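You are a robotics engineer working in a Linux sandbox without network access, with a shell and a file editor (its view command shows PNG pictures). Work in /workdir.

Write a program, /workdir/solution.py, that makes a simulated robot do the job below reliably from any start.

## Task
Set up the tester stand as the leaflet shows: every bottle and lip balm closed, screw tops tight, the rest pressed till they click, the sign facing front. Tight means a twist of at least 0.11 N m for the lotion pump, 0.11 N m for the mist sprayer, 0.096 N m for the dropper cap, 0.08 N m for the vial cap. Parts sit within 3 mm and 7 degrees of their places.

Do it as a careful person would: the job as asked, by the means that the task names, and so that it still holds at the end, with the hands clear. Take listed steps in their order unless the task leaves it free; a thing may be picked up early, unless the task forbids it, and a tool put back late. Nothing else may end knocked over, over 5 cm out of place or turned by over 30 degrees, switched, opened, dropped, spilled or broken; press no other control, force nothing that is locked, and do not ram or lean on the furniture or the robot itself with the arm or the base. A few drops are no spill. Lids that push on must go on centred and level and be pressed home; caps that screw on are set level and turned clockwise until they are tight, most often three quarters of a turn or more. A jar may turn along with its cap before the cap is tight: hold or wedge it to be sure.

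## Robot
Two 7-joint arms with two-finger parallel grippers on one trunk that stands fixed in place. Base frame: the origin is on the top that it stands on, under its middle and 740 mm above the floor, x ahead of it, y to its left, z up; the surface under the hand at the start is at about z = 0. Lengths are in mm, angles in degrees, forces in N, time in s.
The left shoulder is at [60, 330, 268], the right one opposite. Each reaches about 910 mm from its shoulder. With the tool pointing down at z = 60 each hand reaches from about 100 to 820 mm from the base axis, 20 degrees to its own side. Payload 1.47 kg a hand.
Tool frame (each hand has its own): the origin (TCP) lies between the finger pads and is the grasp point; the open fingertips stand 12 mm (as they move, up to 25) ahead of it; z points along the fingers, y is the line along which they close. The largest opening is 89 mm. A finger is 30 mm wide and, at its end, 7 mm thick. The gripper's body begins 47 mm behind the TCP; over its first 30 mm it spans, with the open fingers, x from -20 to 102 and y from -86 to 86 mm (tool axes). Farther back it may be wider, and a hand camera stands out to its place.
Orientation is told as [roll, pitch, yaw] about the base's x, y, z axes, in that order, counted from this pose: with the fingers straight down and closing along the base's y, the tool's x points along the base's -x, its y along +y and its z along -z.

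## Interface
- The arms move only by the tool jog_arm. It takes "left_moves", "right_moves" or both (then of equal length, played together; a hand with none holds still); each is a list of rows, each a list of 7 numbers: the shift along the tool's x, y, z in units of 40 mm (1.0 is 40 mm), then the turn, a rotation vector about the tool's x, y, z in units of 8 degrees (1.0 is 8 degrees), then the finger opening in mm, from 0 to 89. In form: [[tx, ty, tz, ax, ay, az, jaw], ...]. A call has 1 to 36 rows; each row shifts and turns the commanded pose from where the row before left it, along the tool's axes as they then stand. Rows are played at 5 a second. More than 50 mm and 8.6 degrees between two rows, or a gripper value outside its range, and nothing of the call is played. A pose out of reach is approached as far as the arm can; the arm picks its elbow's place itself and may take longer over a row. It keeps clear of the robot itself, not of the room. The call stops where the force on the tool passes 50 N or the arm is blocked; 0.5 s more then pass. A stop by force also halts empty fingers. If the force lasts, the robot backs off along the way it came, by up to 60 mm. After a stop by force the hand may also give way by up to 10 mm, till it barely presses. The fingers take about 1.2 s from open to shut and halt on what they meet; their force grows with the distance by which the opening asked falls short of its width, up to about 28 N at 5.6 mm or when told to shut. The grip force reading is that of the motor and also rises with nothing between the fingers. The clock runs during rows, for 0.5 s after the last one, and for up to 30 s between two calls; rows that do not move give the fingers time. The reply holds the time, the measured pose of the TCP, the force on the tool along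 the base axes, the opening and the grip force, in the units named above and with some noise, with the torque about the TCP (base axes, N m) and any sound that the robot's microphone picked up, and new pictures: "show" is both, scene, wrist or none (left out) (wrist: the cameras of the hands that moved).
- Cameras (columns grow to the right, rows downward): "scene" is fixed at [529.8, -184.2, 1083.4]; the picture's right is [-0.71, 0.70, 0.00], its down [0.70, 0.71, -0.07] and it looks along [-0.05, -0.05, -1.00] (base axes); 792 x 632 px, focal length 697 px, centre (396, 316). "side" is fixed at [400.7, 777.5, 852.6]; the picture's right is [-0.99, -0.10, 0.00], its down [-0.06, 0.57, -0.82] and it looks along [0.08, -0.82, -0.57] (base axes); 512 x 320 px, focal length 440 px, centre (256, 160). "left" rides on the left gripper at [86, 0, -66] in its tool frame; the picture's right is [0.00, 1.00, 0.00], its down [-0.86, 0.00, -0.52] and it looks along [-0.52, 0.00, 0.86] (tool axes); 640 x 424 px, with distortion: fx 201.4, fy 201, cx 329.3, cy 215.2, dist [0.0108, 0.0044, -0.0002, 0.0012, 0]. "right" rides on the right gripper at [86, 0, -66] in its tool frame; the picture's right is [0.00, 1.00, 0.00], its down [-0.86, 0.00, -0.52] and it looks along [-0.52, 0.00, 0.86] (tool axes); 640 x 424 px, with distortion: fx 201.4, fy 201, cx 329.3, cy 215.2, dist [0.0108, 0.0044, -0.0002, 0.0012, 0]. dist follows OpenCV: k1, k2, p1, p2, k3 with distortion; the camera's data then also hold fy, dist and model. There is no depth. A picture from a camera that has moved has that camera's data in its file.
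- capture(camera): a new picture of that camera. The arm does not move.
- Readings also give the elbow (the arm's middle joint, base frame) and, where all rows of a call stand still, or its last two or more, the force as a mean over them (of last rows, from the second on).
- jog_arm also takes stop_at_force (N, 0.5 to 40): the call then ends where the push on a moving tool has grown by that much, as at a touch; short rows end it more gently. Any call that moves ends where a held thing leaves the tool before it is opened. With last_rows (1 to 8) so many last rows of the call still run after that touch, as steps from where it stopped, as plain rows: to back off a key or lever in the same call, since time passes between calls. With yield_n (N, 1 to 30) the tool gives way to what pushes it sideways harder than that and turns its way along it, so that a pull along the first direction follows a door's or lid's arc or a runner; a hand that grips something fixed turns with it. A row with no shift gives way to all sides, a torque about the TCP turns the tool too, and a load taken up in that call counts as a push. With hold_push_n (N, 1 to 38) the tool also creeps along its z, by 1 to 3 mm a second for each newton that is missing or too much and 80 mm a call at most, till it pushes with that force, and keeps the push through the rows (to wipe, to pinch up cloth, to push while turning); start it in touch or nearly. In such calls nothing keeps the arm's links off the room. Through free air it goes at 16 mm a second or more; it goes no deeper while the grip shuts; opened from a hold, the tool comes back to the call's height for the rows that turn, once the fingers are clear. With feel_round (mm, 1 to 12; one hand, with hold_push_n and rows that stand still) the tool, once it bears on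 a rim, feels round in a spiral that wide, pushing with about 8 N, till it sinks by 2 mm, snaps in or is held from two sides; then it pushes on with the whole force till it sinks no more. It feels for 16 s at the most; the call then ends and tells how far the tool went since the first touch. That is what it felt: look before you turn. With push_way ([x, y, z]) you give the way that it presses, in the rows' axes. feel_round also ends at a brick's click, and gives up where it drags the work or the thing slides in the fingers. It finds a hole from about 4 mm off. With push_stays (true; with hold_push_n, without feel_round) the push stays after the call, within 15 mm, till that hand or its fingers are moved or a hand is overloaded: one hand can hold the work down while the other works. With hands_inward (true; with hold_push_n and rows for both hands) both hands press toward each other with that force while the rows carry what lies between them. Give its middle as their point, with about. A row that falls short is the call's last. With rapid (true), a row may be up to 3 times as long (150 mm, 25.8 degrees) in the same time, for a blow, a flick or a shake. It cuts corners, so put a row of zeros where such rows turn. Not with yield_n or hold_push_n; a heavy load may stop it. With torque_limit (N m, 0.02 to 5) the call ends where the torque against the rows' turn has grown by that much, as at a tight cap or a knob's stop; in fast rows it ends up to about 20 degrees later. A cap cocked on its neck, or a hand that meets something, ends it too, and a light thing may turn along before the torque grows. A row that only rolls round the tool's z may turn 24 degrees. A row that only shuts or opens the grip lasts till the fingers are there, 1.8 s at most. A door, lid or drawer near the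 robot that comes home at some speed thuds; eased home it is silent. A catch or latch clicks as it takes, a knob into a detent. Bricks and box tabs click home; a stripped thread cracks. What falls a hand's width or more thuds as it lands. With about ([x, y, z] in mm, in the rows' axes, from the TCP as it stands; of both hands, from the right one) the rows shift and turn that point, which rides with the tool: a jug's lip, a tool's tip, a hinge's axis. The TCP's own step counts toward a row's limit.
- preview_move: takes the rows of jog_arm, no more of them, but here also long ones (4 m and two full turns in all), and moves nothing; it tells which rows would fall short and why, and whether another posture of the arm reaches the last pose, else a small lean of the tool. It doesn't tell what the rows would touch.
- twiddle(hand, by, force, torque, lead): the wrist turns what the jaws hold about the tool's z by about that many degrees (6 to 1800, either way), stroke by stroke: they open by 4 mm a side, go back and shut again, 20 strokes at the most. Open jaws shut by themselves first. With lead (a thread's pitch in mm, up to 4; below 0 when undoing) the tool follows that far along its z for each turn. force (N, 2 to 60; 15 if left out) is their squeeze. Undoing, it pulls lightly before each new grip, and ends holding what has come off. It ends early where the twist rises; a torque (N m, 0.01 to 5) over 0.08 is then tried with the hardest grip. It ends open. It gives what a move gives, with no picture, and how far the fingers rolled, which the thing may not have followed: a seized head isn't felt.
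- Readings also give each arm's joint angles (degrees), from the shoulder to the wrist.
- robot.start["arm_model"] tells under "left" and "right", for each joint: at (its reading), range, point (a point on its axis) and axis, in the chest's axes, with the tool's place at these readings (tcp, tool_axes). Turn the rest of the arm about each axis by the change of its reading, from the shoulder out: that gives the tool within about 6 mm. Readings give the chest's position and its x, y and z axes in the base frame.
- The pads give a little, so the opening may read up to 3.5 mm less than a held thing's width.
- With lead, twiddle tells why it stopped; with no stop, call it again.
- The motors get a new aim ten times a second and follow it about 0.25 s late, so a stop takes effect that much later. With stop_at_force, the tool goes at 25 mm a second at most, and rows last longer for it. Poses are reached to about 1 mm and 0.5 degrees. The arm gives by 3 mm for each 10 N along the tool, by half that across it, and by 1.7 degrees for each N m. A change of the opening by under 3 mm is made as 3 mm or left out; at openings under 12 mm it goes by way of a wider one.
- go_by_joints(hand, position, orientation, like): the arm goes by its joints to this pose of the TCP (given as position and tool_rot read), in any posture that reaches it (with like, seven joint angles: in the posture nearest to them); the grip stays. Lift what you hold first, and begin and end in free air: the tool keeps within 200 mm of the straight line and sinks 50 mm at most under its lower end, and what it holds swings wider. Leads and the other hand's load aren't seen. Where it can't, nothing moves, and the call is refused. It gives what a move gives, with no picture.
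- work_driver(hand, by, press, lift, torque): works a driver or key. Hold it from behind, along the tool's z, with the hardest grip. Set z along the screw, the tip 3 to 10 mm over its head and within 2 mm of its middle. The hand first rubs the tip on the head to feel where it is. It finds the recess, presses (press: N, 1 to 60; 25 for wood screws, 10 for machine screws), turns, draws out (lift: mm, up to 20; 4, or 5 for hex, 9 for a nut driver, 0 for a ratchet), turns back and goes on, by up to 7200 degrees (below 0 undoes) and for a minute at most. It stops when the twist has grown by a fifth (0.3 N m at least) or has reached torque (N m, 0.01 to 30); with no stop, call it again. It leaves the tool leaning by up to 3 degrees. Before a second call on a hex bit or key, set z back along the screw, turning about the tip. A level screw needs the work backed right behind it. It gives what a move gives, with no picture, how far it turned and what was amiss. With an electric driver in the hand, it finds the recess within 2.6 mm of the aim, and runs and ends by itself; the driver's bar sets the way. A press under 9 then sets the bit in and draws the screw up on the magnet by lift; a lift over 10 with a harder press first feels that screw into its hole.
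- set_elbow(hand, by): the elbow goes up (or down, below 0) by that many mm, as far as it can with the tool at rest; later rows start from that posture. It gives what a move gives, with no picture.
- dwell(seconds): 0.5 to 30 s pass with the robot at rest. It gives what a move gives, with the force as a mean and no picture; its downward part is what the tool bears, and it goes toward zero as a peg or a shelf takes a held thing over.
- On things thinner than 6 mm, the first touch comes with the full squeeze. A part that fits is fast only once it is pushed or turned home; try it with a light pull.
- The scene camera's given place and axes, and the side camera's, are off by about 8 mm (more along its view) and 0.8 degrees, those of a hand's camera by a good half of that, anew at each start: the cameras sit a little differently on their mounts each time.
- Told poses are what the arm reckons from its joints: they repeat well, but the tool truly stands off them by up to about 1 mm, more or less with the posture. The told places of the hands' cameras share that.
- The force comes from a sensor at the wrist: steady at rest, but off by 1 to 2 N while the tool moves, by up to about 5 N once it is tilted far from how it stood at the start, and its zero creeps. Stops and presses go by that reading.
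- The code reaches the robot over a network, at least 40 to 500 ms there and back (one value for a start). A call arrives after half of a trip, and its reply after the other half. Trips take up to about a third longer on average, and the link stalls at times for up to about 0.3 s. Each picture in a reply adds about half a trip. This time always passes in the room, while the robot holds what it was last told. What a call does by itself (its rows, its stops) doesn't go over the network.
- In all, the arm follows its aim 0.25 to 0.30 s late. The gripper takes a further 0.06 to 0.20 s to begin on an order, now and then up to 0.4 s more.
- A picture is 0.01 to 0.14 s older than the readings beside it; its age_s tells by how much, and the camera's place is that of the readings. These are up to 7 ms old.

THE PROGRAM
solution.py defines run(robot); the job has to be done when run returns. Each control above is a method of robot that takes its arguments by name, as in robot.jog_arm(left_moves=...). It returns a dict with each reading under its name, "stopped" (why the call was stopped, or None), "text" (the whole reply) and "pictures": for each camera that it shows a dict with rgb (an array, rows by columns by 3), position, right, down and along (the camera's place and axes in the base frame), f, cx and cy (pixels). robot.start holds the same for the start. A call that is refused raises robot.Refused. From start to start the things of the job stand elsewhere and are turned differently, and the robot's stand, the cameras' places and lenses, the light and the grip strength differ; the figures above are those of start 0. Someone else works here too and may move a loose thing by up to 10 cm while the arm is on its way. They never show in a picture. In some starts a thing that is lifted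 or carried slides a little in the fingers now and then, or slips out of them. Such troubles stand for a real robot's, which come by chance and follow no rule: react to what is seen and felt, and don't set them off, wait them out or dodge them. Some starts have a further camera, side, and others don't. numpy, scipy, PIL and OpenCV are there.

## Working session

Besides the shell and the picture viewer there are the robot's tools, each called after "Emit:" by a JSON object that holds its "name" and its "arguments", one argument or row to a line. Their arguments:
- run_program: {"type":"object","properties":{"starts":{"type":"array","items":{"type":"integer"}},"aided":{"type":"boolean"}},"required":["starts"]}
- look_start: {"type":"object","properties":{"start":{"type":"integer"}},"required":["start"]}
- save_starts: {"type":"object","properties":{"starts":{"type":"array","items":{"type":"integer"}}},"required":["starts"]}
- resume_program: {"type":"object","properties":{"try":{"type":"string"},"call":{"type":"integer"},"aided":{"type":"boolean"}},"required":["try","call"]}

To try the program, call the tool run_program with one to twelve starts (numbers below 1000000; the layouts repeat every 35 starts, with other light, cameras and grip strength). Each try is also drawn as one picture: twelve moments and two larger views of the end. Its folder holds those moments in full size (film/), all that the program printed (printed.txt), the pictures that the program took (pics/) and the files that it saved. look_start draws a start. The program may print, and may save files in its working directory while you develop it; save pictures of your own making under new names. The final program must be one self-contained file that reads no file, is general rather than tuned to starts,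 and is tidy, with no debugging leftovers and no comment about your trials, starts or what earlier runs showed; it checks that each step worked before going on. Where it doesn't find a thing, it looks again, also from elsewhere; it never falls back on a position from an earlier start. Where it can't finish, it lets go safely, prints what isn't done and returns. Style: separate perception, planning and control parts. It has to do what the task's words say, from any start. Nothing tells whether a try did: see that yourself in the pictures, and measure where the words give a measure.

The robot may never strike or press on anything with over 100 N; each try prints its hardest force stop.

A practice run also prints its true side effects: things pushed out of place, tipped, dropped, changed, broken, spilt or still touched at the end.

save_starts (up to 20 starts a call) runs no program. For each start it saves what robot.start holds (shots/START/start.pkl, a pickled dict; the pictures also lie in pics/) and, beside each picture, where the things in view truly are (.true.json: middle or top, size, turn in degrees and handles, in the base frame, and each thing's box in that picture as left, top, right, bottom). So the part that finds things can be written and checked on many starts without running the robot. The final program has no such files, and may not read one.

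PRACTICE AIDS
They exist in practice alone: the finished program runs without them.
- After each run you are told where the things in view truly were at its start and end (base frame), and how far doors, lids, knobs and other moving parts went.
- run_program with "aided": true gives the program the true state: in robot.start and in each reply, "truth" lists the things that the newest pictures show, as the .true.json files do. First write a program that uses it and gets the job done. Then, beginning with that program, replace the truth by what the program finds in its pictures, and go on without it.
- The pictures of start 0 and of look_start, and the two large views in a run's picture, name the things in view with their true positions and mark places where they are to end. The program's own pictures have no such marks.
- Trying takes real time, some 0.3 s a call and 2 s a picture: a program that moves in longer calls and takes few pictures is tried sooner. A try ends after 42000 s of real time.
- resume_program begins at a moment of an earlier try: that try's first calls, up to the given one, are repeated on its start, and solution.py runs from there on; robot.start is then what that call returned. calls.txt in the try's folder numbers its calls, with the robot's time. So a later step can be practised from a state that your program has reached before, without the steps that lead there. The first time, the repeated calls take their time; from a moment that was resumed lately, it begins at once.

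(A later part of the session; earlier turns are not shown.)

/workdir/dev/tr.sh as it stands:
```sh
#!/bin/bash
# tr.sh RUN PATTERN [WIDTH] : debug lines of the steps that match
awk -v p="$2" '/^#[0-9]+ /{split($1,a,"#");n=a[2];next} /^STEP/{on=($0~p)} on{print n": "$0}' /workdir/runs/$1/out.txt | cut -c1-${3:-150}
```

```bash
cd /workdir/dev; grep -n "STEP sign" ../runs/036_start44/out.txt; awk '/^STEP sign/{on=1} on' ../runs/036_start44/out.txt | cut -c1-190 | head -120
```

```text
1244:STEP sign
1351:STEP sign
STEP sign
#953 1947s R jog1  p[480.8,-238.0,160.3] r[-0,0,-80] F[-0.5,0.8,0.5] M[-0.160,-0.100,0.020] w55.7 g0 
#954 1949s R go_by_j dq2 q[-31,-10,22,114,-2,44,-75]  p[602.9,-417.9,386.9] r[32,2,-112] F[0.5,0.5,0.0] M[-0.130,-0.040,-0.050] w55.7 g0 
#955 1950s R go_by_j dq2 q[-25,-8,16,136,-2,55,-52]  p[449.1,-398.2,165.4] r[0,-5,-135] F[-0.8,1.1,0.7] M[-0.170,-0.130,0.050] w55.7 g0 
#956 pic right
#957 1954s R go_by_j dq0 q[-30,-13,15,141,6,52,38]  p[428.2,-419.3,165.9] r[-1,-1,123] F[-0.5,0.5,0.6] M[-0.110,-0.100,0.030] w55.7 g0 
#958 1956s R go_by_j dq2 q[-35,-17,16,145,12,50,108]  p[413.2,-435.4,166.0] r[-0,-5,45] F[-0.4,1.0,0.6] M[-0.180,-0.090,0.020] w55.7 g0 
#959 pic right
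LOCATE sign set() [ -0.5 119.6 105.4] [-0.1  0.4  0. ] h-1 t0
PLAN sign 2.4 right span4 [ -0.3   0.3 110.1] (-180, 0, 22, 2.0) (-180, 0, 22, 0.5)
#960 1960s R jog1  p[413.1,-435.4,165.7] r[-0,-5,45] F[-0.3,0.8,0.5] M[-0.170,-0.060,0.030] w21.5 g0 
#961 1963s R go_by_j dq2 q[-37,-19,21,131,7,67,26]  p[431.8,-416.9,249.6] r[0,0,135] F[-0.5,0.9,0.8] M[-0.170,-0.100,0.020] w21.5 g0 
#962 pic right
SIGHT sign 0.97 0.95 n62 d0.52 [-0.   0.7  0. ]
#963 1969s R jog4 {'stop_at_force': 10.0} p[430.4,-415.4,145.2] r[-1,0,135] F[-0.7,0.6,0.6] M[-0.130,-0.130,0.030] w21.5 g0 
#964 pic right
SIGHT sign 0.91 0.90 n105 d0.51 [ 0.2 -0.1  0. ]
#965 1971s R jog5 {'stop_at_force': 4.0} p[431.5,-416.6,129.2] r[-1,-0,135] F[-0.7,0.7,0.8] M[-0.140,-0.130,0.030] w21.5 g0 
#966 1973s R jog3 {'stop_at_force': 4.0} p[430.8,-415.8,117.8] r[-1,-0,135] F[-0.5,0.5,0.4] M[-0.100,-0.100,0.020] w21.5 g0 
#967 1975s R jog1  p[430.9,-416.0,118.1] r[-0,-0,135] F[-1.0,0.1,0.4] M[-0.130,-0.010,0.060] w4.1 g26 
#968 1977s R jog5  p[431.4,-416.6,249.3] r[-1,-0,135] F[-0.4,0.9,0.2] M[-0.170,-0.090,0.030] w4.1 g26 
#969 pic right
HOLD 0.96 n82 d0.59 [0.3 0.4 0. ] 0.1
#970 1979s R go_by_j dq1 q[-39,-14,30,122,7,71,32]  p[472.8,-375.3,275.5] r[0,0,135] F[-0.4,0.9,0.1] M[-0.160,-0.090,0.030] w4.1 g26 
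#971 pic right
HOLD 1.00 n54 d0.93 [-0.  -0.2 -0.3] 0.1
#972 1986s R jog4 {'stop_at_force': 10.0} p[497.8,-398.8,170.5] r[0,0,135] F[-0.6,0.6,0.0] M[-0.120,-0.110,0.040] w4.1 g25 
#973 pic right
#974 1991s R jog3 {'stop_at_force': 10.0} p[446.5,-347.2,171.2] r[0,0,135] F[-0.7,0.5,-0.1] M[-0.090,-0.140,0.030] w4.1 g26 
#975 pic right
HOLD 0.91 n159 d0.92 [-0.1  0.1  0.1] 0.1
WAYUP False
STAND 0.79 [ 0.8  0.7 -0.1]
#976 1993s R jog2  p[473.4,-374.7,172.0] r[-0,-4,135] F[-0.7,0.8,0.2] M[-0.150,-0.130,0.030] w4.1 g25 
#977 1997s R jog13 {'stop_at_force': 4.0} p[474.0,-373.4,161.2] r[0,-4,135] F[-0.7,0.4,1.5] M[-0.040,-0.040,0.060] w4.1 g26 STOP13 touch
#978 1999s R jog7 {'stop_at_force': 8.0} p[479.1,-380.2,157.7] r[0,-4,135] F[-2.5,2.4,0.6] M[0.000,0.010,0.040] w4.1 g26 
#979 2002s R jog11 {'stop_at_force': 5.0} p[475.6,-375.1,152.2] r[0,-1,135] F[-2.6,2.1,0.8] M[0.040,0.060,0.020] w4.1 g26 STOP10 touch
TIP 0.0 -3.0 -1.0 True [-1.7  0.1  7.1] [-1.7 -0.2  9.7]
#980 2004s R jog13 {'stop_at_force': 6.0} p[474.6,-374.1,150.8] r[-0,0,135] F[-1.3,1.0,0.6] M[-0.150,-0.110,0.030] w4.1 g26 STOP5 touch
INSERT sign gap 7.0 foot 40.3 [ 1.8 -1.1]
TIP FAILED 0.0 [-2.1 -0.7  7. ] [-2.1 -0.9  7. ]
#981 2005s R jog1  p[473.2,-373.3,171.0] r[-0,1,135] F[-0.6,0.6,0.3] M[-0.130,-0.120,0.020] w4.1 g26 
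#982 2006s R jog1  p[474.5,-373.3,171.3] r[-0,-4,135] F[-0.6,0.4,-0.3] M[-0.110,-0.110,0.020] w4.1 g26 
#983 2010s R jog12 {'stop_at_force': 4.0} p[475.0,-373.0,160.6] r[0,-4,135] F[-1.0,0.0,1.1] M[-0.160,0.020,-0.040] w4.1 g26 STOP12 touch
#984 2012s R jog8 {'stop_at_force': 8.0} p[481.4,-379.5,158.3] r[0,-4,135] F[-3.7,2.5,1.6] M[-0.040,0.150,-0.040] w4.1 g26 
#985 2015s R jog11 {'stop_at_force': 5.0} p[478.5,-376.5,154.5] r[0,-2,135] F[-3.7,1.9,2.7] M[-0.120,0.140,-0.020] w4.1 g26 STOP7 touch
TIP -1.5 -5.0 -2.0 True [-2.2 -1.7  7.5] [-2.3 -1.3 14. ]
TIP FAILED -1.5 [-2.2 -1.7  7.5] [-2.3 -1.3 14. ]
#986 2016s R jog1  p[479.8,-377.3,173.5] r[-0,-1,135] F[-0.8,0.2,-0.3] M[-0.060,-0.150,0.030] w4.1 g26 
#987 2017s R jog1  p[472.0,-374.5,172.0] r[-0,-4,135] F[-0.6,0.8,0.5] M[-0.130,-0.160,0.040] w4.1 g26 
#988 2021s R jog13 {'stop_at_force': 4.0} p[473.1,-374.5,160.4] r[0,-4,135] F[-0.3,1.1,1.4] M[-0.130,-0.140,0.070] w4.1 g26 STOP13 touch
#989 2024s R jog10 {'stop_at_force': 8.0} p[479.9,-383.1,158.7] r[0,-5,135] F[-4.7,6.8,2.9] M[0.320,0.170,0.070] w4.1 g26 
#990 2026s R jog12 {'stop_at_force': 5.0} p[477.2,-378.5,155.0] r[0,-2,135] F[-0.6,1.7,0.2] M[-0.020,-0.120,0.040] w4.1 g26 STOP8 touch
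TIP 1.5 -7.0 -1.8 True [-2.5  1.2  7.9] [-2.6  1.3 14.7]
TIP FAILED 1.5 [-2.5  1.2  7.9] [-2.6  1.3 14.7]
#991 2027s R jog1  p[477.1,-378.9,175.0] r[0,-2,135] F[-0.3,0.6,0.1] M[-0.130,-0.060,0.030] w4.1 g26 
#992 2028s R jog1  p[476.3,-372.2,172.6] r[0,-4,135] F[-1.2,-0.2,1.1] M[-0.300,-0.060,-0.060] w4.1 g26 
#993 2032s R jog14 {'stop_at_force': 4.0} p[475.2,-372.2,160.1] r[-0,-4,135] F[-1.8,-0.1,0.3] M[-0.200,-0.110,0.040] w4.1 g26 STOP14 touch
#994 2036s R jog11 {'stop_at_force': 8.0} p[483.4,-378.9,158.5] r[0,-4,135] F[-3.4,-0.2,0.6] M[-0.220,-0.010,0.010] w4.1 g26 STOP11 touch
#995 2038s R jog11 {'stop_at_force': 5.0} p[480.0,-374.6,154.5] r[0,-1,135] F[-3.1,0.0,1.3] M[-0.250,0.150,0.030] w4.3 g26 STOP8 touch
TIP -3.0 -9.0 -3.4 True [-3.1 -3.   8.4] [-3.2 -2.9 13.1]
TIP FAILED -3.0 [-3.1 -3.   8.4] [-3.2 -2.9 13.1]
#996 2039s R jog1  p[480.5,-374.9,173.6] r[-0,-1,135] F[-0.4,0.8,-0.3] M[-0.160,-0.090,0.020] w4.1 g26 
#997 2041s R jog1  p[470.8,-376.2,171.4] r[-0,-3,135] F[0.7,1.8,1.0] M[-0.140,-0.300,0.130] w4.1 g26 
#998 2045s R jog12 {'stop_at_force': 4.0} p[472.1,-376.4,158.9] r[-0,-4,135] F[1.1,1.2,2.7] M[0.150,-0.190,0.180] w4.1 g26 
#999 2048s R jog12 {'stop_at_force': 8.0} p[479.0,-382.6,158.2] r[0,-4,135] F[-0.1,3.3,2.1] M[0.000,-0.330,0.110] w4.1 g26 STOP11 touch
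#1000 2050s R jog10 {'stop_at_force': 5.0} p[476.7,-380.5,155.9] r[0,-2,135] F[-0.7,4.2,2.6] M[-0.020,-0.230,0.060] w4.1 g26 STOP6 touch
TIP 3.0 -11.0 -4.0 True [-3.8  2.4  8.9] [-3.9  2.8 15.4]
TIP FAILED 3.0 [-3.8  2.4  8.9] [-3.9  2.8 15.4]
#1001 2051s R jog1  p[476.6,-382.5,174.7] r[0,-2,135] F[-0.1,0.4,0.0] M[-0.130,-0.050,0.030] w4.1 g26 
#1002 2052s R jog1  p[473.6,-373.5,172.0] r[-0,-3,135] F[-0.5,0.6,-0.2] M[-0.120,-0.100,0.030] w4.1 g26 
#1003 2056s R jog13 {'stop_at_force': 4.0} p[474.2,-373.8,159.6] r[0,-4,135] F[-0.7,0.8,1.2] M[-0.120,-0.090,0.030] w4.1 g26 
#1004 2059s R jog13 {'stop_at_force': 8.0} p[481.6,-381.7,159.0] r[0,-4,135] F[-1.2,1.1,-0.3] M[-0.040,-0.070,0.030] w4.1 g26 STOP11 touch
#1005 2060s R jog11 {'stop_at_force': 5.0} p[480.9,-381.1,158.4] r[0,-4,135] F[-2.1,2.8,1.6] M[-0.080,-0.050,0.040] w4.1 g26 STOP3 touch
TIP 0.0 -13.0 -4.3 True [-3.7 -0.1  9. ] [-4.1  0.3 20.6]
TIP FAILED 0.0 [-3.7 -0.1  9. ] [-4.1  0.3 20.6]
#1006 2062s R jog1  p[481.1,-380.9,177.7] r[-0,-3,135] F[-0.3,1.2,0.1] M[-0.230,-0.060,0.030] w4.1 g26 
#1007 2063s R jog1  p[474.6,-373.1,171.8] r[0,-4,135] F[-0.7,0.4,-0.1] M[-0.210,-0.060,-0.010] w4.1 g26 
#1008 2066s R jog13 {'stop_at_force': 4.0} p[474.8,-373.2,159.5] r[0,-4,135] F[-1.4,0.3,0.9] M[-0.210,0.010,0.050] w4.1 g26 
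#1009 2070s R jog15 {'stop_at_force': 8.0} p[482.3,-380.6,158.9] r[-0,-4,135] F[-2.1,1.3,0.4] M[-0.240,0.040,0.010] w4.1 g25 STOP11 touch
#1010 2071s R jog11 {'stop_at_force': 5.0} p[481.1,-379.1,157.5] r[0,-3,135] F[-1.5,1.7,0.7] M[-0.120,-0.030,0.020] w4.1 g26 STOP5 touch
TIP -1.5 -15.0 -4.7 True [-4.1 -1.7  9.2] [-4.3 -1.3 18.4]
TIP FAILED -1.5 [-4.1 -1.7  9.2] [-4.3 -1.3 18.4]
#1011 2072s R jog1  p[482.4,-379.7,176.8] r[-0,-2,135] F[-0.5,1.1,0.0] M[-0.200,-0.090,0.030] w4.1 g25 
#1012 2074s R jog1  p[472.5,-374.7,171.8] r[-0,-4,135] F[1.3,1.8,1.2] M[-0.170,-0.090,0.110] w4.1 g26 
#1013 2077s R jog13 {'stop_at_force': 4.0} p[472.4,-374.8,158.9] r[-0,-4,135] F[-0.5,1.8,1.7] M[-0.140,-0.200,0.090] w4.1 g26 
#1014 2080s R jog16 {'stop_at_force': 8.0} p[480.7,-383.3,159.2] r[-0,-4,135] F[-1.5,3.3,2.5] M[-0.010,-0.140,0.110] w4.1 g26 STOP11 touch
#1015 2083s R jog11 {'stop_at_force': 5.0} p[478.3,-380.1,156.6] r[0,-2,135] F[-1.6,3.2,2.5] M[0.000,-0.080,0.040] w4.1 g26 STOP7 touch
TIP 1.5 -17.0 -4.8 True [-4.4  1.5  9.5] [-4.5  1.6 16.3]
TIP FAILED 1.5 [-4.4  1.5  9.5] [-4.5  1.6 16.3]
#1016 2085s R jog1  p[479.3,-381.0,175.7] r[0,-2,134] F[-0.4,1.1,-0.1] M[-0.200,-0.080,0.030] w4.1 g26 
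#1017 2086s R jog1  p[477.1,-371.0,173.4] r[-0,-3,135] F[-0.4,0.4,3.0] M[-0.380,-0.230,0.000] w4.1 g26 
#1018 2088s R jog14 {'stop_at_force': 4.0} p[477.3,-370.5,174.0] r[-0,-4,135] F[-0.1,0.8,1.7] M[-0.230,-0.200,0.040] w4.1 g26 STOP4 touch
TIP FAILED -4.5 [ 6.1 -5.  24.8] [ 5.7 -5.6 36. ]
#1019 2089s R jog1  p[476.0,-369.8,193.8] r[0,-4,135] F[-0.4,0.8,0.3] M[-0.170,-0.080,0.030] w4.1 g26 
#1020 2090s R jog1  p[470.6,-377.4,173.0] r[0,-3,135] F[-0.3,0.7,3.5] M[-0.370,-0.220,0.010] w4.1 g26 
#1021 2092s R jog14 {'stop_at_force': 4.0} p[470.7,-377.2,173.4] r[0,-4,135] F[0.1,0.3,1.6] M[-0.340,-0.200,0.010] w4.1 g26 STOP4 touch
TIP FAILED 4.5 [ 6.2  4.2 24. ] [ 5.8  4.9 35.6]
#1022 2093s R jog1  p[469.7,-376.5,192.9] r[-0,-4,135] F[0.0,0.8,0.0] M[-0.160,-0.030,0.020] w4.1 g26 
Trouble: the sign does not go into its place.
#1023 2094s R jog3  p[469.9,-376.7,275.7] r[-0,-5,135] F[-0.2,1.0,-0.2] M[-0.190,-0.050,0.030] w4.1 g25 
#1024 2096s R go_by_j dq2 q[-37,-19,21,131,7,67,26]  p[430.5,-416.8,249.7] r[0,0,135] F[-0.6,0.9,-0.1] M[-0.170,-0.100,0.020] w4.1 g26 
#1025 pic right
HOLD 0.82 n66 d0.98 [ 0.  -0.5  0.1] 0.0
#1026 2102s R jog25 {'stop_at_force': 4.0} p[431.6,-416.4,142.5] r[0,-0,135] F[-0.3,1.2,0.6] M[-0.170,-0.010,0.010] w4.1 g26 STOP24 touch
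#1027 2104s R jog1  p[431.7,-416.5,142.5] r[0,-0,135] F[-0.1,0.9,0.4] M[-0.180,-0.040,0.010] w22.0 g0 
#1028 2106s R jog4  p[430.6,-416.4,249.9] r[0,0,135] F[-0.5,0.7,0.3] M[-0.140,-0.100,0.020] w22.0 g0 
STEP sign
#1029 2107s R jog1  p[430.9,-416.5,249.6] r[0,-0,135] F[-0.4,0.7,0.6] M[-0.140,-0.090,0.020] w56.0 g0 
#1030 2110s R go_by_j dq5 q[-27,-15,18,136,1,58,-63]  p[437.5,-396.3,201.4] r[2,-4,-127] F[0.0,0.8,0.2] M[-0.160,-0.020,0.020] w56.0 g0 
#1031 2112s R go_by_j dq4 q[-27,-14,20,137,-0,57,-83]  p[438.8,-391.3,190.3] r[-0,-5,-105] F[-0.3,1.0,0.7] M[-0.180,-0.070,0.010] w56.0 g0 
#1032 pic right
#1033 2115s R go_by_j dq1 q[-27,-14,13,138,4,57,7]  p[432.0,-418.9,190.0] r[-0,-1,156] F[-0.5,0.9,0.3] M[-0.170,-0.090,0.030] w56.0 g0 
#1034 2118s R go_by_j dq1 q[-28,-14,8,138,8,56,80]  p[425.5,-441.4,190.0] r[-0,-5,75] F[-0.4,0.8,0.4] M[-0.160,-0.080,0.020] w56.0 g0 
#1035 pic right
LOCATE sign set() [  2.1 112.2 105.9] [  2.9   7.9 -24.2] h44 t1
PLAN sign 2.6 right span4 [ -3.    1.8 114.5] (-180, 0, 22, 1.7) (-180, 0, 22, 0.7)
#1036 2122s R jog1  p[425.6,-441.3,190.1] r[-0,-5,75] F[-0.1,0.9,0.5] M[-0.170,-0.030,0.020] w22.0 g0 
#1037 2124s R go_by_j dq1 q[-19,-18,6,127,2,71,32]  p[437.3,-410.8,280.3] r[-0,0,135] F[-0.2,1.0,0.1] M[-0.200,-0.050,0.010] w22.0 g0 
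#1038 pic right
```

```bash
cd /workdir/dev; for d in ../runs/03[456]_start*; do echo "$(basename $d): $(grep -h '^TIP' $d/out.txt | cut -c1-70 | tr '\n' '|' | cut -c1-230)"; done; grep -n "def entry_depth" -A8 src/e_planning.py; grep -n "def engagement" -A8 src/e_planning.py;  grep -n "def resting_place" -A6 src/e_planning.py
```

```text
034_start22: TIP 0.0 85.0 None [[-86.7, -0.6, 3.6], [83.3, -0.1, 4.8]]|
034_start23: TIP 0.0 85.0 None [[-86.4, 0.3, 3.9], [83.6, 0.6, 5.0]]|
034_start24: TIP 0.0 85.0 None [[-87.0, -0.3, 4.8], [83.0, -0.3, 5.8]]|
034_start25: TIP 0.0 85.0 None [[-86.2, -0.0, 3.6], [83.8, 0.1, 5.6]]|
034_start26: TIP 0.0 85.0 None [[-85.5, -0.1, 3.8], [84.5, 0.1, 5.3]]|
034_start27: TIP 0.0 85.0 None [[-86.9, 0.3, 3.8], [83.1, 0.3, 4.8]]|
034_start28: TIP 0.0 85.0 None [[-86.2, -0.9, 3.1], [83.8, -0.5, 4.6]]|
034_start29: TIP 0.0 -85.0 stopped in row 10 (right hand): the force on the tool ch|TIP -1.5 -85.0 stopped in row 10 (right hand): the force on the tool c|TIP 1.5 85.0 None [[-86.0, 1.6, 4.1], [84.0, 1.6, 5.6]]|
034_start30: TIP 0.0 85.0 stopped in row 10 (right hand): the force on the tool cha|TIP 0.0 85.0 None [[-85.7, -0.5, 3.5], [84.3, 0.2, 5.4]]|
034_start32: TIP 0.0 85.0 None [[-85.9, -0.0, 3.5], [84.1, -0.1, 5.3]]|
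035_start1: TIP 0.0 85.0 None [[-85.7, -0.3, 4.0], [84.3, -0.1, 5.4]]|
035_start2: TIP 0.0 85.0 None [[-86.4, -0.7, 3.7], [83.6, -0.3, 5.2]]|
035_start23: TIP 0.0 85.0 None [[-85.6, -0.5, 4.0], [84.4, -0.1, 5.2]]|
035_start26: TIP 0.0 85.0 stopped in row 9 (right hand): the force on the tool chan|TIP 0.0 85.0 None [[-85.7, -0.3, 3.5], [84.3, 0.8, 4.8]]|
035_start29: TIP 0.0 85.0 None [[-86.0, -0.2, 3.1], [84.0, 0.1, 4.2]]|
035_start31: TIP 0.0 85.0 stopped in row 10 (right hand): the force on the tool cha|TIP 0.0 85.0 stopped in row 10 (right hand): the force on the tool cha|
035_start33: TIP 0.0 85.0 None [[-86.8, -0.6, 3.9], [83.2, 0.1, 5.1]]|
035_start34: TIP 0.0 85.0 None [[-86.1, -0.5, 3.2], [83.9, -0.3, 4.7]]|
035_start4: TIP 0.0 85.0 None [[-86.3, 0.0, 4.8], [83.7, 0.2, 5.7]]|
035_start8: TIP 0.0 85.0 stopped in row 10 (right hand): the force on the tool cha|TIP 0.0 85.0 None [[-86.1, -0.4, 3.6], [83.9, 0.1, 5.5]]|
036_start35: TIP 0.0 -3.0 -0.4 False [-1.1 -0.1  4.9] [-1.1  0.   4.7]|
036_start38: TIP 0.0 -3.0 -0.4 False [-1.3 -0.3  4.4] [-1.3  0.1  4. ]|
036_start40: TIP 0.0 -3.0 0.1 False [-0.8  0.   5. ] [-0.8  0.4  4.9]|
036_start41: TIP 0.0 -3.0 -1.2 False [-2.1 -0.2  5.8] [-2.1  0.   5.6]|
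036_start42: TIP 0.0 -3.0 -0.3 False [-0.8 -0.1  4.6] [-0.8  0.2  4.5]|
036_start44: TIP 0.0 -3.0 -1.0 True [-1.7  0.1  7.1] [-1.7 -0.2  9.7]|TIP FAILED 0.0 [-2.1 -0.7  7. ] [-2.1 -0.9  7. ]|TIP -1.5 -5.0 -2.0 True [-2.2 -1.7  7.5] [-2.3 -1.3 14. ]|TIP FAILED -1.5 [-2.2 -1.7  7.5] [-2.3 -1.3 14. ]|TIP 1.5 -7.0 -1.
036_start45: TIP 0.0 -3.0 -3.1 False [-3.2  0.3  5.2] [-3.2  0.5  5.1]|
036_start46: TIP 0.0 -3.0 0.0 False [-1.1 -0.2  5. ] [-1.1  0.2  5.2]|
036_start48: TIP 0.0 -3.0 0.0 False [-0.9  0.5  5.1] [-0.9  0.3  4.1]|
036_start52: TIP 0.0 -3.0 -0.0 False [-0.9 -0.4  4.9] [-0.9 -0.2  5.2]|
555:def entry_depth(kind):
556-    """How far a part goes down from where its foot is level with the top of what takes it, till it rests."""
557-    if kind.on:
558-        return KINDS[kind.on].home[2] + KINDS[kind.on].height - kind.home[2] - kind.travel
559-    return (HIGH_TOP if kind.home[1] > STAND_STEP else LOW_TOP) - kind.home[2]
560-
561-
562-def engagement(kind):
563-    """The last part of that way, on which a close fit is needed."""
562:def engagement(kind):
563-    """The last part of that way, on which a close fit is needed."""
564-    return min(entry_depth(kind) - next((z for z, radius in kind.profile if radius > 4.7), 0), 12.0)
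565-
566-
567-def plan_setting(arm, room, name, start, source):
568-    target = resting_place(room.world, name)
569-    return plan_transfer(arm, room, KINDS[name], start, source, target, target[2, 3] + KINDS[name].reach)
570-
550:def resting_place(world, name):
551-    """Where a part comes to rest when it is set in place, before it is screwed or pressed home."""
552-    return shifted(world.home(name), UP * KINDS[name].travel)
553-
554-
555-def entry_depth(kind):
556-    """How far a part goes down from where its foot is level with the top of what takes it, till it rests."""
```

```bash
cd /workdir/dev; ./tr.sh 036_start45 "roller" 150 | head -30; echo; ./tr.sh 036_start42 "bottle" 150 | head -60; grep -h "^SIGHT" ../runs/03[56]_start*/out.txt | awk '{n=0; for(i=1;i<=NF;i++) if($i ~ /^n[0-9]+$/) n=substr($i,2); if(n+0<=15) print}' | head -40
```

```text
459: STEP roller insert
468: LOCATE roller insert set() [330.9 155.6   7.5] [ 0.5  0.3 -0.4] h-60 t90
468: PLAN roller insert 19.6 right span21 [ 12.  -10.5  20.5] (-105, -30, 39, 5.4) (-45, -30, 39, 0.8)
474: SIGHT roller insert 0.10 0.00 n7 d2.89 [-5.2 -4.8  0. ]
476: SIGHT roller insert 0.23 0.00 n0 d1.39 [-1.2 -1.3  0. ]
480: Trouble: the fingers closed to 0 mm where the roller insert should be.
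481: STEP roller insert
490: LOCATE roller insert set() [326.1 148.    7.5] [15.2  8.1 -0.1] h-54 t90
490: PLAN roller insert 24.7 right span23 [-14.3  10.1  19.1] (-264, 30, 35, 10.7) (-300, 30, 41, 0.6)
497: SIGHT roller insert 0.78 0.77 n53 d0.44 [-0.  0.  0.]
499: SIGHT roller insert 0.76 0.74 n72 d0.42 [-0.1 -0.2  0. ]
518: LOCATE roller insert set() [316.8 -64.4  15.6] [ 0.7 -0.5 -0. ] h-91 t90
518: PLAN roller insert 10.4 right span15 [-23.2   0.   20.5] (-226, 0, 33, 2.5) (-245, 90, 33, 3.1)
524: SIGHT roller insert 0.81 0.82 n73 d0.53 [-0.1 -0.5 -0. ]
526: SIGHT roller insert 0.83 0.79 n77 d0.52 [-0.1  0.2 -0. ]
531: HOLD 0.84 n73 d0.78 [-0.2 -0.4 -0.4] 0.1
534: HOLD 0.94 n67 d0.45 [ 0.   0.6 -0. ] 0.1
538: HOLD 0.91 n139 d0.45 [-0.1 -0.3 -0. ] 0.1
538: WAYUP False
538: SEATED scent vial 0.77 n87 d0.48 [ 0.5  0.1 -0. ] [97.6 16.3 34. ]
541: INSERT roller insert gap 1.1 foot 91.6 [ 0.6 -0.4]
544: SEATED roller insert 0.84 n144 d0.46 [-0.2 -0.2  0. ] [97.6 16.7 91.3]
550: SEATED roller insert 0.87 n147 d0.48 [0.8 0.7 0. ] [97.6 15.6 91.3]
558: PRESS roller insert first 0.4 last -0.7 top 111.0 1

29: STEP lotion bottle
34: LOCATE lotion bottle set() [-164.8   81.9   65.1] [0.4 0.4 0. ] h148 t0
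34: PLAN lotion bottle 1.6 right span39 [ 0.1 -0.2 68.4] (-235, 0, 57, 1.0) (-255, 0, 57, 0.6)
38: SIGHT lotion bottle 0.92 0.92 n112 d0.45 [-0.2  0.2  0.1]
40: SIGHT lotion bottle 0.92 0.93 n198 d0.38 [-0.2 -0.1  0.1]
45: HOLD 0.96 n191 d0.52 [-0.3 -0.3 -0. ] 0.2
47: HOLD 0.96 n189 d0.32 [0.  0.5 0.1] 0.2
51: HOLD 0.94 n385 d0.32 [-0.1 -0.4  0.2] 0.1
51: WAYUP False
51: STAND 0.78 [-0.1  0.5 -0.3]
54: INSERT lotion bottle gap 1.3 foot 34.7 [-0.3 -0.2]
57: SEATED lotion bottle 0.95 n85 d0.49 [0.4 0.2 0.1] [-92.1  16.   34.1]
57: STEP mist bottle
62: LOCATE mist bottle set() [-260.2   85.3   58.3] [0.1 0.3 0. ] h160 t0
62: PLAN mist bottle 1.6 right span33 [ 0.  0. 62.] (-115, 0, 51, 0.6) (-125, 0, 51, 1.0)
65: SIGHT mist bottle 0.89 0.89 n108 d0.46 [ 0.  -0.1  0. ]
67: SIGHT mist bottle 0.86 0.87 n177 d0.41 [ 0.   0.  -0.1]
72: HOLD 0.96 n180 d0.53 [-0.2  1.1 -0.2] 0.3
74: HOLD 0.97 n183 d0.33 [ 0.1 -0.1  0.4] 0.1
78: HOLD 0.92 n368 d0.33 [ 0.  -0.3 -0. ] 0.2
78: WAYUP False
78: STAND 0.80 [-0.3 -0.6 -0.2]
81: INSERT mist bottle gap 0.6 foot 33.9 [-0.3 -0.5]
84: SEATED mist bottle 0.86 n81 d0.50 [-0.6 -0.5  0. ] [-23.9  17.2  34. ]
84: STEP serum bottle
90: LOCATE serum bottle set() [-357.1   96.4   35.7] [ 1.2  5.3 -0. ] h-91 t0
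90: PLAN serum bottle 4.0 right span28 [ 3.1  0.1 50.6] (-15, -5, 46, 2.2) (5, -5, 46, 1.5)
93: SIGHT serum bottle 0.63 0.69 n110 d0.55 [ 3.7 -5.3  0.1]
95: SIGHT serum bottle 0.65 0.60 n159 d0.47 [ 0. -0.  0.]
100: HOLD 0.63 n139 d0.58 [-0.   0.1 -0.2] 0.1
103: HOLD 0.91 n140 d0.52 [ 0.  -0.1  0.6] 4.1
107: HOLD 0.80 n281 d0.34 [ 0.2 -0.2  0.2] 0.3
107: WAYUP False
107: STAND 0.84 [ 0.5 -0.1 -0.4]
110: INSERT serum bottle gap 7.4 foot 40.3 [ 0.4 -0.7]
111: HOLD 0.82 n137 d0.35 [0.1 0.  0.4] 0.1
114: INSERT serum bottle gap 7.2 foot 40.0 [-0.1 -0.1]
117: INSERT serum bottle gap 7.5 foot 40.3 [ 0.3 -0.1]
120: INSERT serum bottle gap 7.3 foot 40.1 [1.  0.8]
123: INSERT serum bottle gap 7.3 foot 40.1 [ 0.1 -0.2]
126: INSERT serum bottle gap 7.2 foot 40.0 [ 0.8 -0.1]
129: INSERT serum bottle gap 7.2 foot 40.0 [0.2 0.3]
132: INSERT serum bottle gap 7.6 foot 40.4 [ 0.9 -0.1]
135: INSERT serum bottle gap 7.5 foot 40.3 [-0.4  0.2]
138: INSERT serum bottle gap 7.5 foot 40.3 [-0.2  0.5]
141: INSERT serum bottle gap 7.6 foot 40.4 [-0.2 -0.6]
144: INSERT serum bottle gap 7.2 foot 40.0 [-0.3 -0.3]
147: INSERT serum bottle gap 6.9 foot 39.7 [0.2 0.5]
150: INSERT serum bottle gap 7.4 foot 40.2 [0.9 0.6]
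153: INSERT serum bottle gap 7.4 foot 40.2 [0.5 0.5]
156: INSERT serum bottle gap 7.7 foot 40.5 [1.  0.1]
159: INSERT serum bottle gap 7.4 foot 40.2 [0.4 0.1]
162: INSERT serum bottle gap 7.4 foot 40.2 [ 1.1 -0.4]
165: INSERT serum bottle gap 7.6 foot 40.4 [ 0.6 -0.7]
168: INSERT serum bottle gap 7.8 foot 40.6 [ 0.1 -0.9]
171: INSERT serum bottle gap 7.5 foot 40.3 [ 0.9 -0.2]
174: INSERT serum bottle gap 7.0 foot 39.8 [ 1.1 -0.3]
177: INSERT serum bottle gap 7.1 foot 39.9 [-0.3 -0.7]
180: INSERT serum bottle gap 6.8 foot 39.6 [0.1 0.1]
183: INSERT serum bottle gap 6.8 foot 39.6 [ 0.1 -0.2]
SIGHT roller insert 0.88 0.00 n0 d0.51 [ 0. -0. -0.]
SIGHT roller insert 0.50 0.67 n9 d1.09 [ 2.5  1.2 -0. ]
SIGHT pink cap 0.70 0.00 n0 d0.76 [ 0. -0.  0.]
SIGHT green tube 0.89 0.00 n0 d0.53 [0. 0. 0.]
SIGHT purple cap 0.88 0.00 n0 d0.65 [ 0.1 -0.   0. ]
SIGHT roller insert 0.10 0.00 n7 d2.89 [-5.2 -4.8  0. ]
SIGHT roller insert 0.23 0.00 n0 d1.39 [-1.2 -1.3  0. ]
```

```bash
cd /workdir/dev; cat src/g_scout.py; cat rl.py; grep -n "def fit_part" -A42 src/d_vision.py src/d2_parts.py | cut -d- -f3- | head -80; grep -n "def fit_around" -A12 src/d2_parts.py
```

```text
from f_control import *
# ======================================================================================================================
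# CONTROL: looking for things
# ======================================================================================================================


class Scout:
    """Moves the hands' cameras about to keep the world up to date."""

    ROUNDS = ({"left": ((210, -50), (330, -60), (350, 110)),
               "right": ((-320, -20), (-170, -20), (-20, -40), (120, 0), (240, 60))},
              {"left": ((420, 10), (290, 150), (270, -130)),
               "right": ((-390, 90), (-250, -130), (-230, 110), (-60, -140), (90, -140), (170, 130))})
    OVER_PARTS, OVER_LEAFLET, LOOKING_JAW = 120.0, 280.0, 56.0

    def __init__(self, rig):
        self.rig, self.looks = rig, dict.fromkeys(KINDS, 0)

    @property
    def world(self):
        return self.rig.world

    def look_at(self, hand, points, sights, distance, room, screens=Screens()):
        """Views of the points from about these directions; those that cannot be had are left out."""
        views = []
        hand.rise()
        hand.set_jaw(max(hand.jaw, self.LOOKING_JAW))
        for sight in sights:
            joints = plan_view(hand.arm, room, hand.joints, hand.opening, points, sight, distance, screens)
            try:
                if joints is not None:
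                    self.rig.travel(hand, joints, room)
                    views.append(self.rig.view(hand.side))
            except Trouble as trouble:
                print(f"A view is left out: {trouble}.")
        return views

    def look_down(self, hand, spots):
        """Views from well above spots on the bench."""
        room = self.rig.room(hand, blanket=self.OVER_LEAFLET if self.world.leaflet is None else self.OVER_PARTS)
        return [view for spot in spots for view in self.look_at(hand, spot[None], [-UP], 250.0, room)]

    def look_round(self, spots):
        """Views of the whole bench."""
        views = []
        for hand in self.rig.hands:
            if hand is self.rig.right or self.world.parts:
                self.rig.park(self.rig.other(hand))
            views += self.look_down(hand, carry(self.world.stand, [(x, y, MAT_TOP) for x, y in spots[hand.side]]))
        return views

    def first_glance(self):
        """Finds the stand roughly in the first pictures, or else in new ones from higher up."""
        rig = self.rig
        views = [rig.as_view(camera, picture) for camera, picture in rig.robot.start["pictures"].items()]
        for _ in range(3):
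            stand = spot_stand(views)
            if stand is not None:
                return World(stand, find_leaflet(views, stand))
            for hand in rig.hands:
                hand.glide(shifted(hand.pose, UP * 50))
            views = [rig.view(camera) for camera in ("scene", "left", "right")]
        raise Trouble("the stand is not to be seen")

    def survey(self):
        """Finds the stand, the leaflet and the parts, and calibrates the hands' cameras on the stand's edges."""
        rig, views = self.rig, []
        world, lenses = self.first_glance(), [hand.lens for hand in rig.hands]
        rig.world = world
        for spots in self.ROUNDS:
            views += self.look_round(spots)
            world.stand, share = fit_stand_afresh(views, world.stand, world_screens(world), lenses)
            print("CALIBRATE", f"{share:.2f}", world.stand[:3, 3], *[lens.round(2).tolist() for lens in lenses])  # DEBUG
            leaflet = find_leaflet(views, world.stand)
            world.leaflet = world.leaflet if leaflet is None else leaflet
            self.find(views, [name for name in KINDS if name not in world.parts])
            print("SURVEY", world.missing, {n: carry(np.linalg.inv(world.stand), world.middle(n)).round().tolist() + [round(azimuth(p[:3, 2])) * int(is_lying(p)), round(angle_between(p[:3, 2], UP))] for n, p in world.parts.items()})  # DEBUG
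            if share > 0.5 and leaflet is not None and not world.missing:
                break
        if share < 0.4 or world.leaflet is None:
            raise Trouble("the stand and the leaflet cannot be measured")
        room = rig.room(rig.right, blanket=self.OVER_PARTS if world.missing else Room.NOTHING)
        for across, heading, elevation in ((60, 150, -50), (60, 60, -70), (-60, 10, -50), (-40, -90, -60)):
            point = carry(world.stand, [(across, 0, HIGH_TOP)])
            views += self.look_at(rig.right, point, [world.stand[:3, :3] @ direction(heading, elevation)], 150.0, room)
        world.stand, share = fit_stand(views, world.stand, world_screens(world), (3, 3, 0.3, 0.5), (3, 2, 1.5, 1.5), lenses)
        print("CALIBRATE", f"{share:.2f}", world.stand[:3, 3], *[lens.round(2).tolist() for lens in lenses])  # DEBUG

    def find(self, views, wanted, centre=None, radius=np.inf):
        """Updates the world from the views, searching them afresh for the wanted parts."""
        world = self.world
        if not views:
            return
        if "sign" in wanted:
            pose = sign_pose(views, world)
            world.missing = world.missing - {"sign"} if pose is not None else world.missing | {"sign"}
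            world.parts.update({} if pose is None else {"sign": pose})
        take_stock(views, world, [name for name in wanted if name != "sign"], centre, radius)

    def look_closely(self, hand, name):
        """Views of a loose part from two sides, of a lying one towards its ends; of a short one from a third side.

        Each time that a part is looked at anew, the sides are turned on a little.
        """
        world, kind = self.world, KINDS[name]
        pose, middle = world.parts[name], world.middle(name)
        across = pose[:3, 2] if is_lying(pose) else np.cross(UP, middle - hand.arm.shoulder)
        first = azimuth(pose[:3, 1] if kind.length else across) + (0, 25, -25)[self.looks[name] % 3]
        sides = (0, 90, 180) if kind.short else (0, 180)
        self.looks[name] += 1
        distance = 150.0 if kind.short or is_lying(pose) else 200.0
        return self.look_at(hand, carry(pose, kind.skin(12)), direction(first + np.array(sides), -55.0), distance,
                            self.rig.room(hand), world_screens(world, name))

    def look_at_seated(self, hand, name):
        """Views of a part in the stand from two sides."""
        world = self.world
        sights = direction(azimuth(world.stand[:3, 1]) + np.array([-30, 50]), -50.0)
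        return self.look_at(hand, carry(world.parts[name], KINDS[name].skin(12)), sights, 160.0, self.rig.room(hand),
                            world_screens(world, name))

    def search(self, names):
        """Looks for missing parts: first around where they were, then all over the bench."""
        world, hand = self.world, self.rig.right
        for name in names:
            if name in world.missing and name in world.parts:
                centre = world.middle(name) * [1, 1, 0]
                self.rig.park(self.rig.left)
                self.find(self.look_down(hand, centre + ring(70, MAT_TOP, 3)), [name], centre, 160)
        for spots in self.ROUNDS:
            if world.missing & set(names):
                self.find(self.look_round(spots), list(world.missing))

    def locate(self, hand, name):
        """Makes sure where a loose part is and how it lies. If it is seen nowhere else, it is sought where it was.

        There single views count too, since a part that rocks or rolls is in a different place in each.
        """
        world = self.world
        known, was = world.parts.get(name), world.middle(name) if name in world.parts else np.full(3, np.inf)
        for looks_left in range(3, -1, -1):
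            if looks_left:
                self.search([name])
            elif name in world.missing and known is not None:
                world.parts[name] = known
            if name not in world.parts or looks_left and name in world.missing:
                continue
            self.rig.park(self.rig.other(hand))
            before, views = world.middle(name), self.look_closely(hand, name)
            self.find(views, [name], before, 60)
            for view in views[::-1]:
                if name in world.missing and np.linalg.norm(before - was) < 30:
                    self.find([view], [name], before, 20)
            print("LOCATE", name, self.world.missing, carry(np.linalg.inv(self.world.stand), self.world.middle(name)), self.world.middle(name) - before, f"h{azimuth(self.world.parts[name][:3, 2]):.0f} t{angle_between(self.world.parts[name][:3, 2], UP):.0f}")  # DEBUG
            if name not in world.missing and np.linalg.norm(world.middle(name) - before) < 30:
                return
        raise Trouble(f"the {name} is not to be found")
"""Development only: views of a full run, with the log."""
from harness import *
from i_job import *
from mont import mont
from ds import draw,arms
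def toolof(r,h='right'): return make_pose(Rotation.from_euler("xyz",r[h+'_tool_rot'],degrees=True).as_matrix()@tool_axes(180.,0.),r[h+'_position'])
class Run:
    def __init__(s,run,keep=None):
        import glob
        s.dir=sorted(glob.glob(f'/workdir/runs/{run}*'))[0];s.lens={c:np.zeros(10) for c in('left','right','scene','side')};s.P={}
        fh=open(s.dir+'/pics.pkl','rb');files=sorted(glob.glob(s.dir+'/pics/*.png'),key=lambda x:int(x.split('/')[-1].split('_')[0]));by={};s.states={}
        for x in files: by.setdefault(x.split('_')[-1][:-4],[]).append(x)
        while True:
            try: e=pickle.load(fh)
            except EOFError: break
            if e[0]=='pic' and by.get(e[2]):
                _,n,c,p,r=e;p.update(n=n,name=c,reading=r,file=by[c].pop(0))
                if n: s.P[n]=p
            if e[0]=='state': s.states[e[1]]=e[2]
        s.log=open(s.dir+'/out.txt').read().split('\n');s.ns=sorted(s.P)
    def view(s,n):
        p=dict(s.P[n]);p['rgb']=cv2.imread(p['file'])[:,:,::-1].copy();r=p['reading'];sc=Screens();name=p['name']
        for h,a in arms.items():
            sc+=arm_screens(a,np.array(r[h+'_joint angles']),h!=name)
            if h==name: sc+=hand_screens(toolof(r,h),r[h+'_grip_width'])
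        v=View(p,s.lens[name],sc,toolof(r,name) if name in arms else None,r[name+'_grip_width'] if name in arms else 0);v.n=n;v.name=name;v.reading=r
        if name in arms: v.tool=toolof(r,name);v.width=r[name+'_grip_width']
        return v
    def before(s,word,count=1):
        """[(log line, picture numbers just before it)]"""
        out=[];pics=[]
        for l in s.log:
            m=re.match(r'#(\d+) pic',l)
            if m: pics.append(int(m.group(1)))
            elif l.startswith(word): out.append((l,pics[-count:]))
        return out
    def state(s,n):
        st=s.states[max(k for k in s.states if k<=n)];w=World(**{k:v for k,v in pickle.loads(pickle.dumps(st['world'])).items() if k!='felt'})
        for h in arms: s.lens[h][:]=st['hands'][h]['lens']
        return w,st['hands']
def seen_outline(v,k,pose,sp=1.5):
    p,_=part_outline(k,pose,v.eye,sp);return carry(pose,p)
def show(ims,cols,scale=1): mont(ims,cols,'/workdir/pics/m.png',scale)
src/d2_parts.py:52:def fit_part(views, kind, pose, screens, spread, reaches=(3.0, 2.0, 1.3)):
    """Fits a part's pose to the edges in the pictures. Spread tells how far it may be off, along its own axes.

    Blur and glare make a part look a little stouter or slimmer; that is fitted too, lest it be taken for distance.
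    """
    x, spread = np.zeros(7), np.r_[spread, 0.0 if kind.length else STOUTNESS_SPREAD] + 1e-3

    def residuals(change):
        stouter = [(view, points + change[6] * unit(points * [1, 1, 0]), *edges) for view, points, *edges in matches]
        return misfit(stouter, nudged(kind, pose, change[:6]))

    for reach in reaches:
        now, matches, looked = nudged(kind, pose, x[:6]), [], 0
        for view in views:
            pixel = np.linalg.norm(view.eye - carry(now, UP * kind.middle)) / view.focal[0]
            points, tangents = part_outline(kind, now, view.eye, 2 * pixel)
            seen = view.distinct(carry(now, points), screens)
            matches.append(match_edges(view, now, points[seen], tangents[seen], reach, FAINTEST_EDGE))
            looked += len(seen)
        x, information = settle(residuals, x, 0.4 * reach, lambda change: 2 * change / spread, rounds=2)
    doubt = 2 * np.sqrt(np.linalg.eigvalsh(np.linalg.inv(information)[:3, :3])[-1])
    share, near = (np.sum(np.abs(residuals(x)) < pixels) / max(looked, 1) for pixels in (0.7, 1.2))
    return Fit(nudged(kind, pose, x[:6]), share, near, looked, doubt)


def best_fit(views, kind, pose, screens, spread, changes):
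    """Fits a part from several changes of a pose, and returns the fit that most edges agree with."""
    fits = [fit_part(views, kind, nudged(kind, pose, np.array(change, float)), screens, spread) for change in changes]
    return max(fits, key=lambda fit: fit.share)


def fit_around(views, kind, pose, screens, spread, span):
    """Fits a part. Where that leaves many edges unexplained, it tries all level shifts of up to span mm."""
    fit, shifts = fit_part(views, kind, pose, screens, spread), sheet(-span, span, -span, span, 0, 0.6)
    if fit.share > 0.7:
        return fit
    support = np.zeros(len(shifts))
    for view in views:
        points, tangents = part_outline(kind, pose, view.eye, 2.0)
        seen = view.distinct(carry(pose, points), screens)
        if len(seen):
            outlines = carry(pose, points[seen]) + shifts[:, None]
            support += len(seen) * edge_support(view, outlines, tangents[seen] @ pose[:3, :3].T)
83:def fit_around(views, kind, pose, screens, spread, span):
84-    """Fits a part. Where that leaves many edges unexplained, it tries all level shifts of up to span mm."""
85-    fit, shifts = fit_part(views, kind, pose, screens, spread), sheet(-span, span, -span, span, 0, 0.6)
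86-    if fit.share > 0.7:
87-        return fit
88-    support = np.zeros(len(shifts))
89-    for view in views:
90-        points, tangents = part_outline(kind, pose, view.eye, 2.0)
91-        seen = view.distinct(carry(pose, points), screens)
92-        if len(seen):
93-            outlines = carry(pose, points[seen]) + shifts[:, None]
94-            support += len(seen) * edge_support(view, outlines, tangents[seen] @ pose[:3, :3].T)
95-    rival = fit_part(views, kind, shifted(pose, shifts[support.argmax()]), screens, spread, (2.0, 1.3))
```

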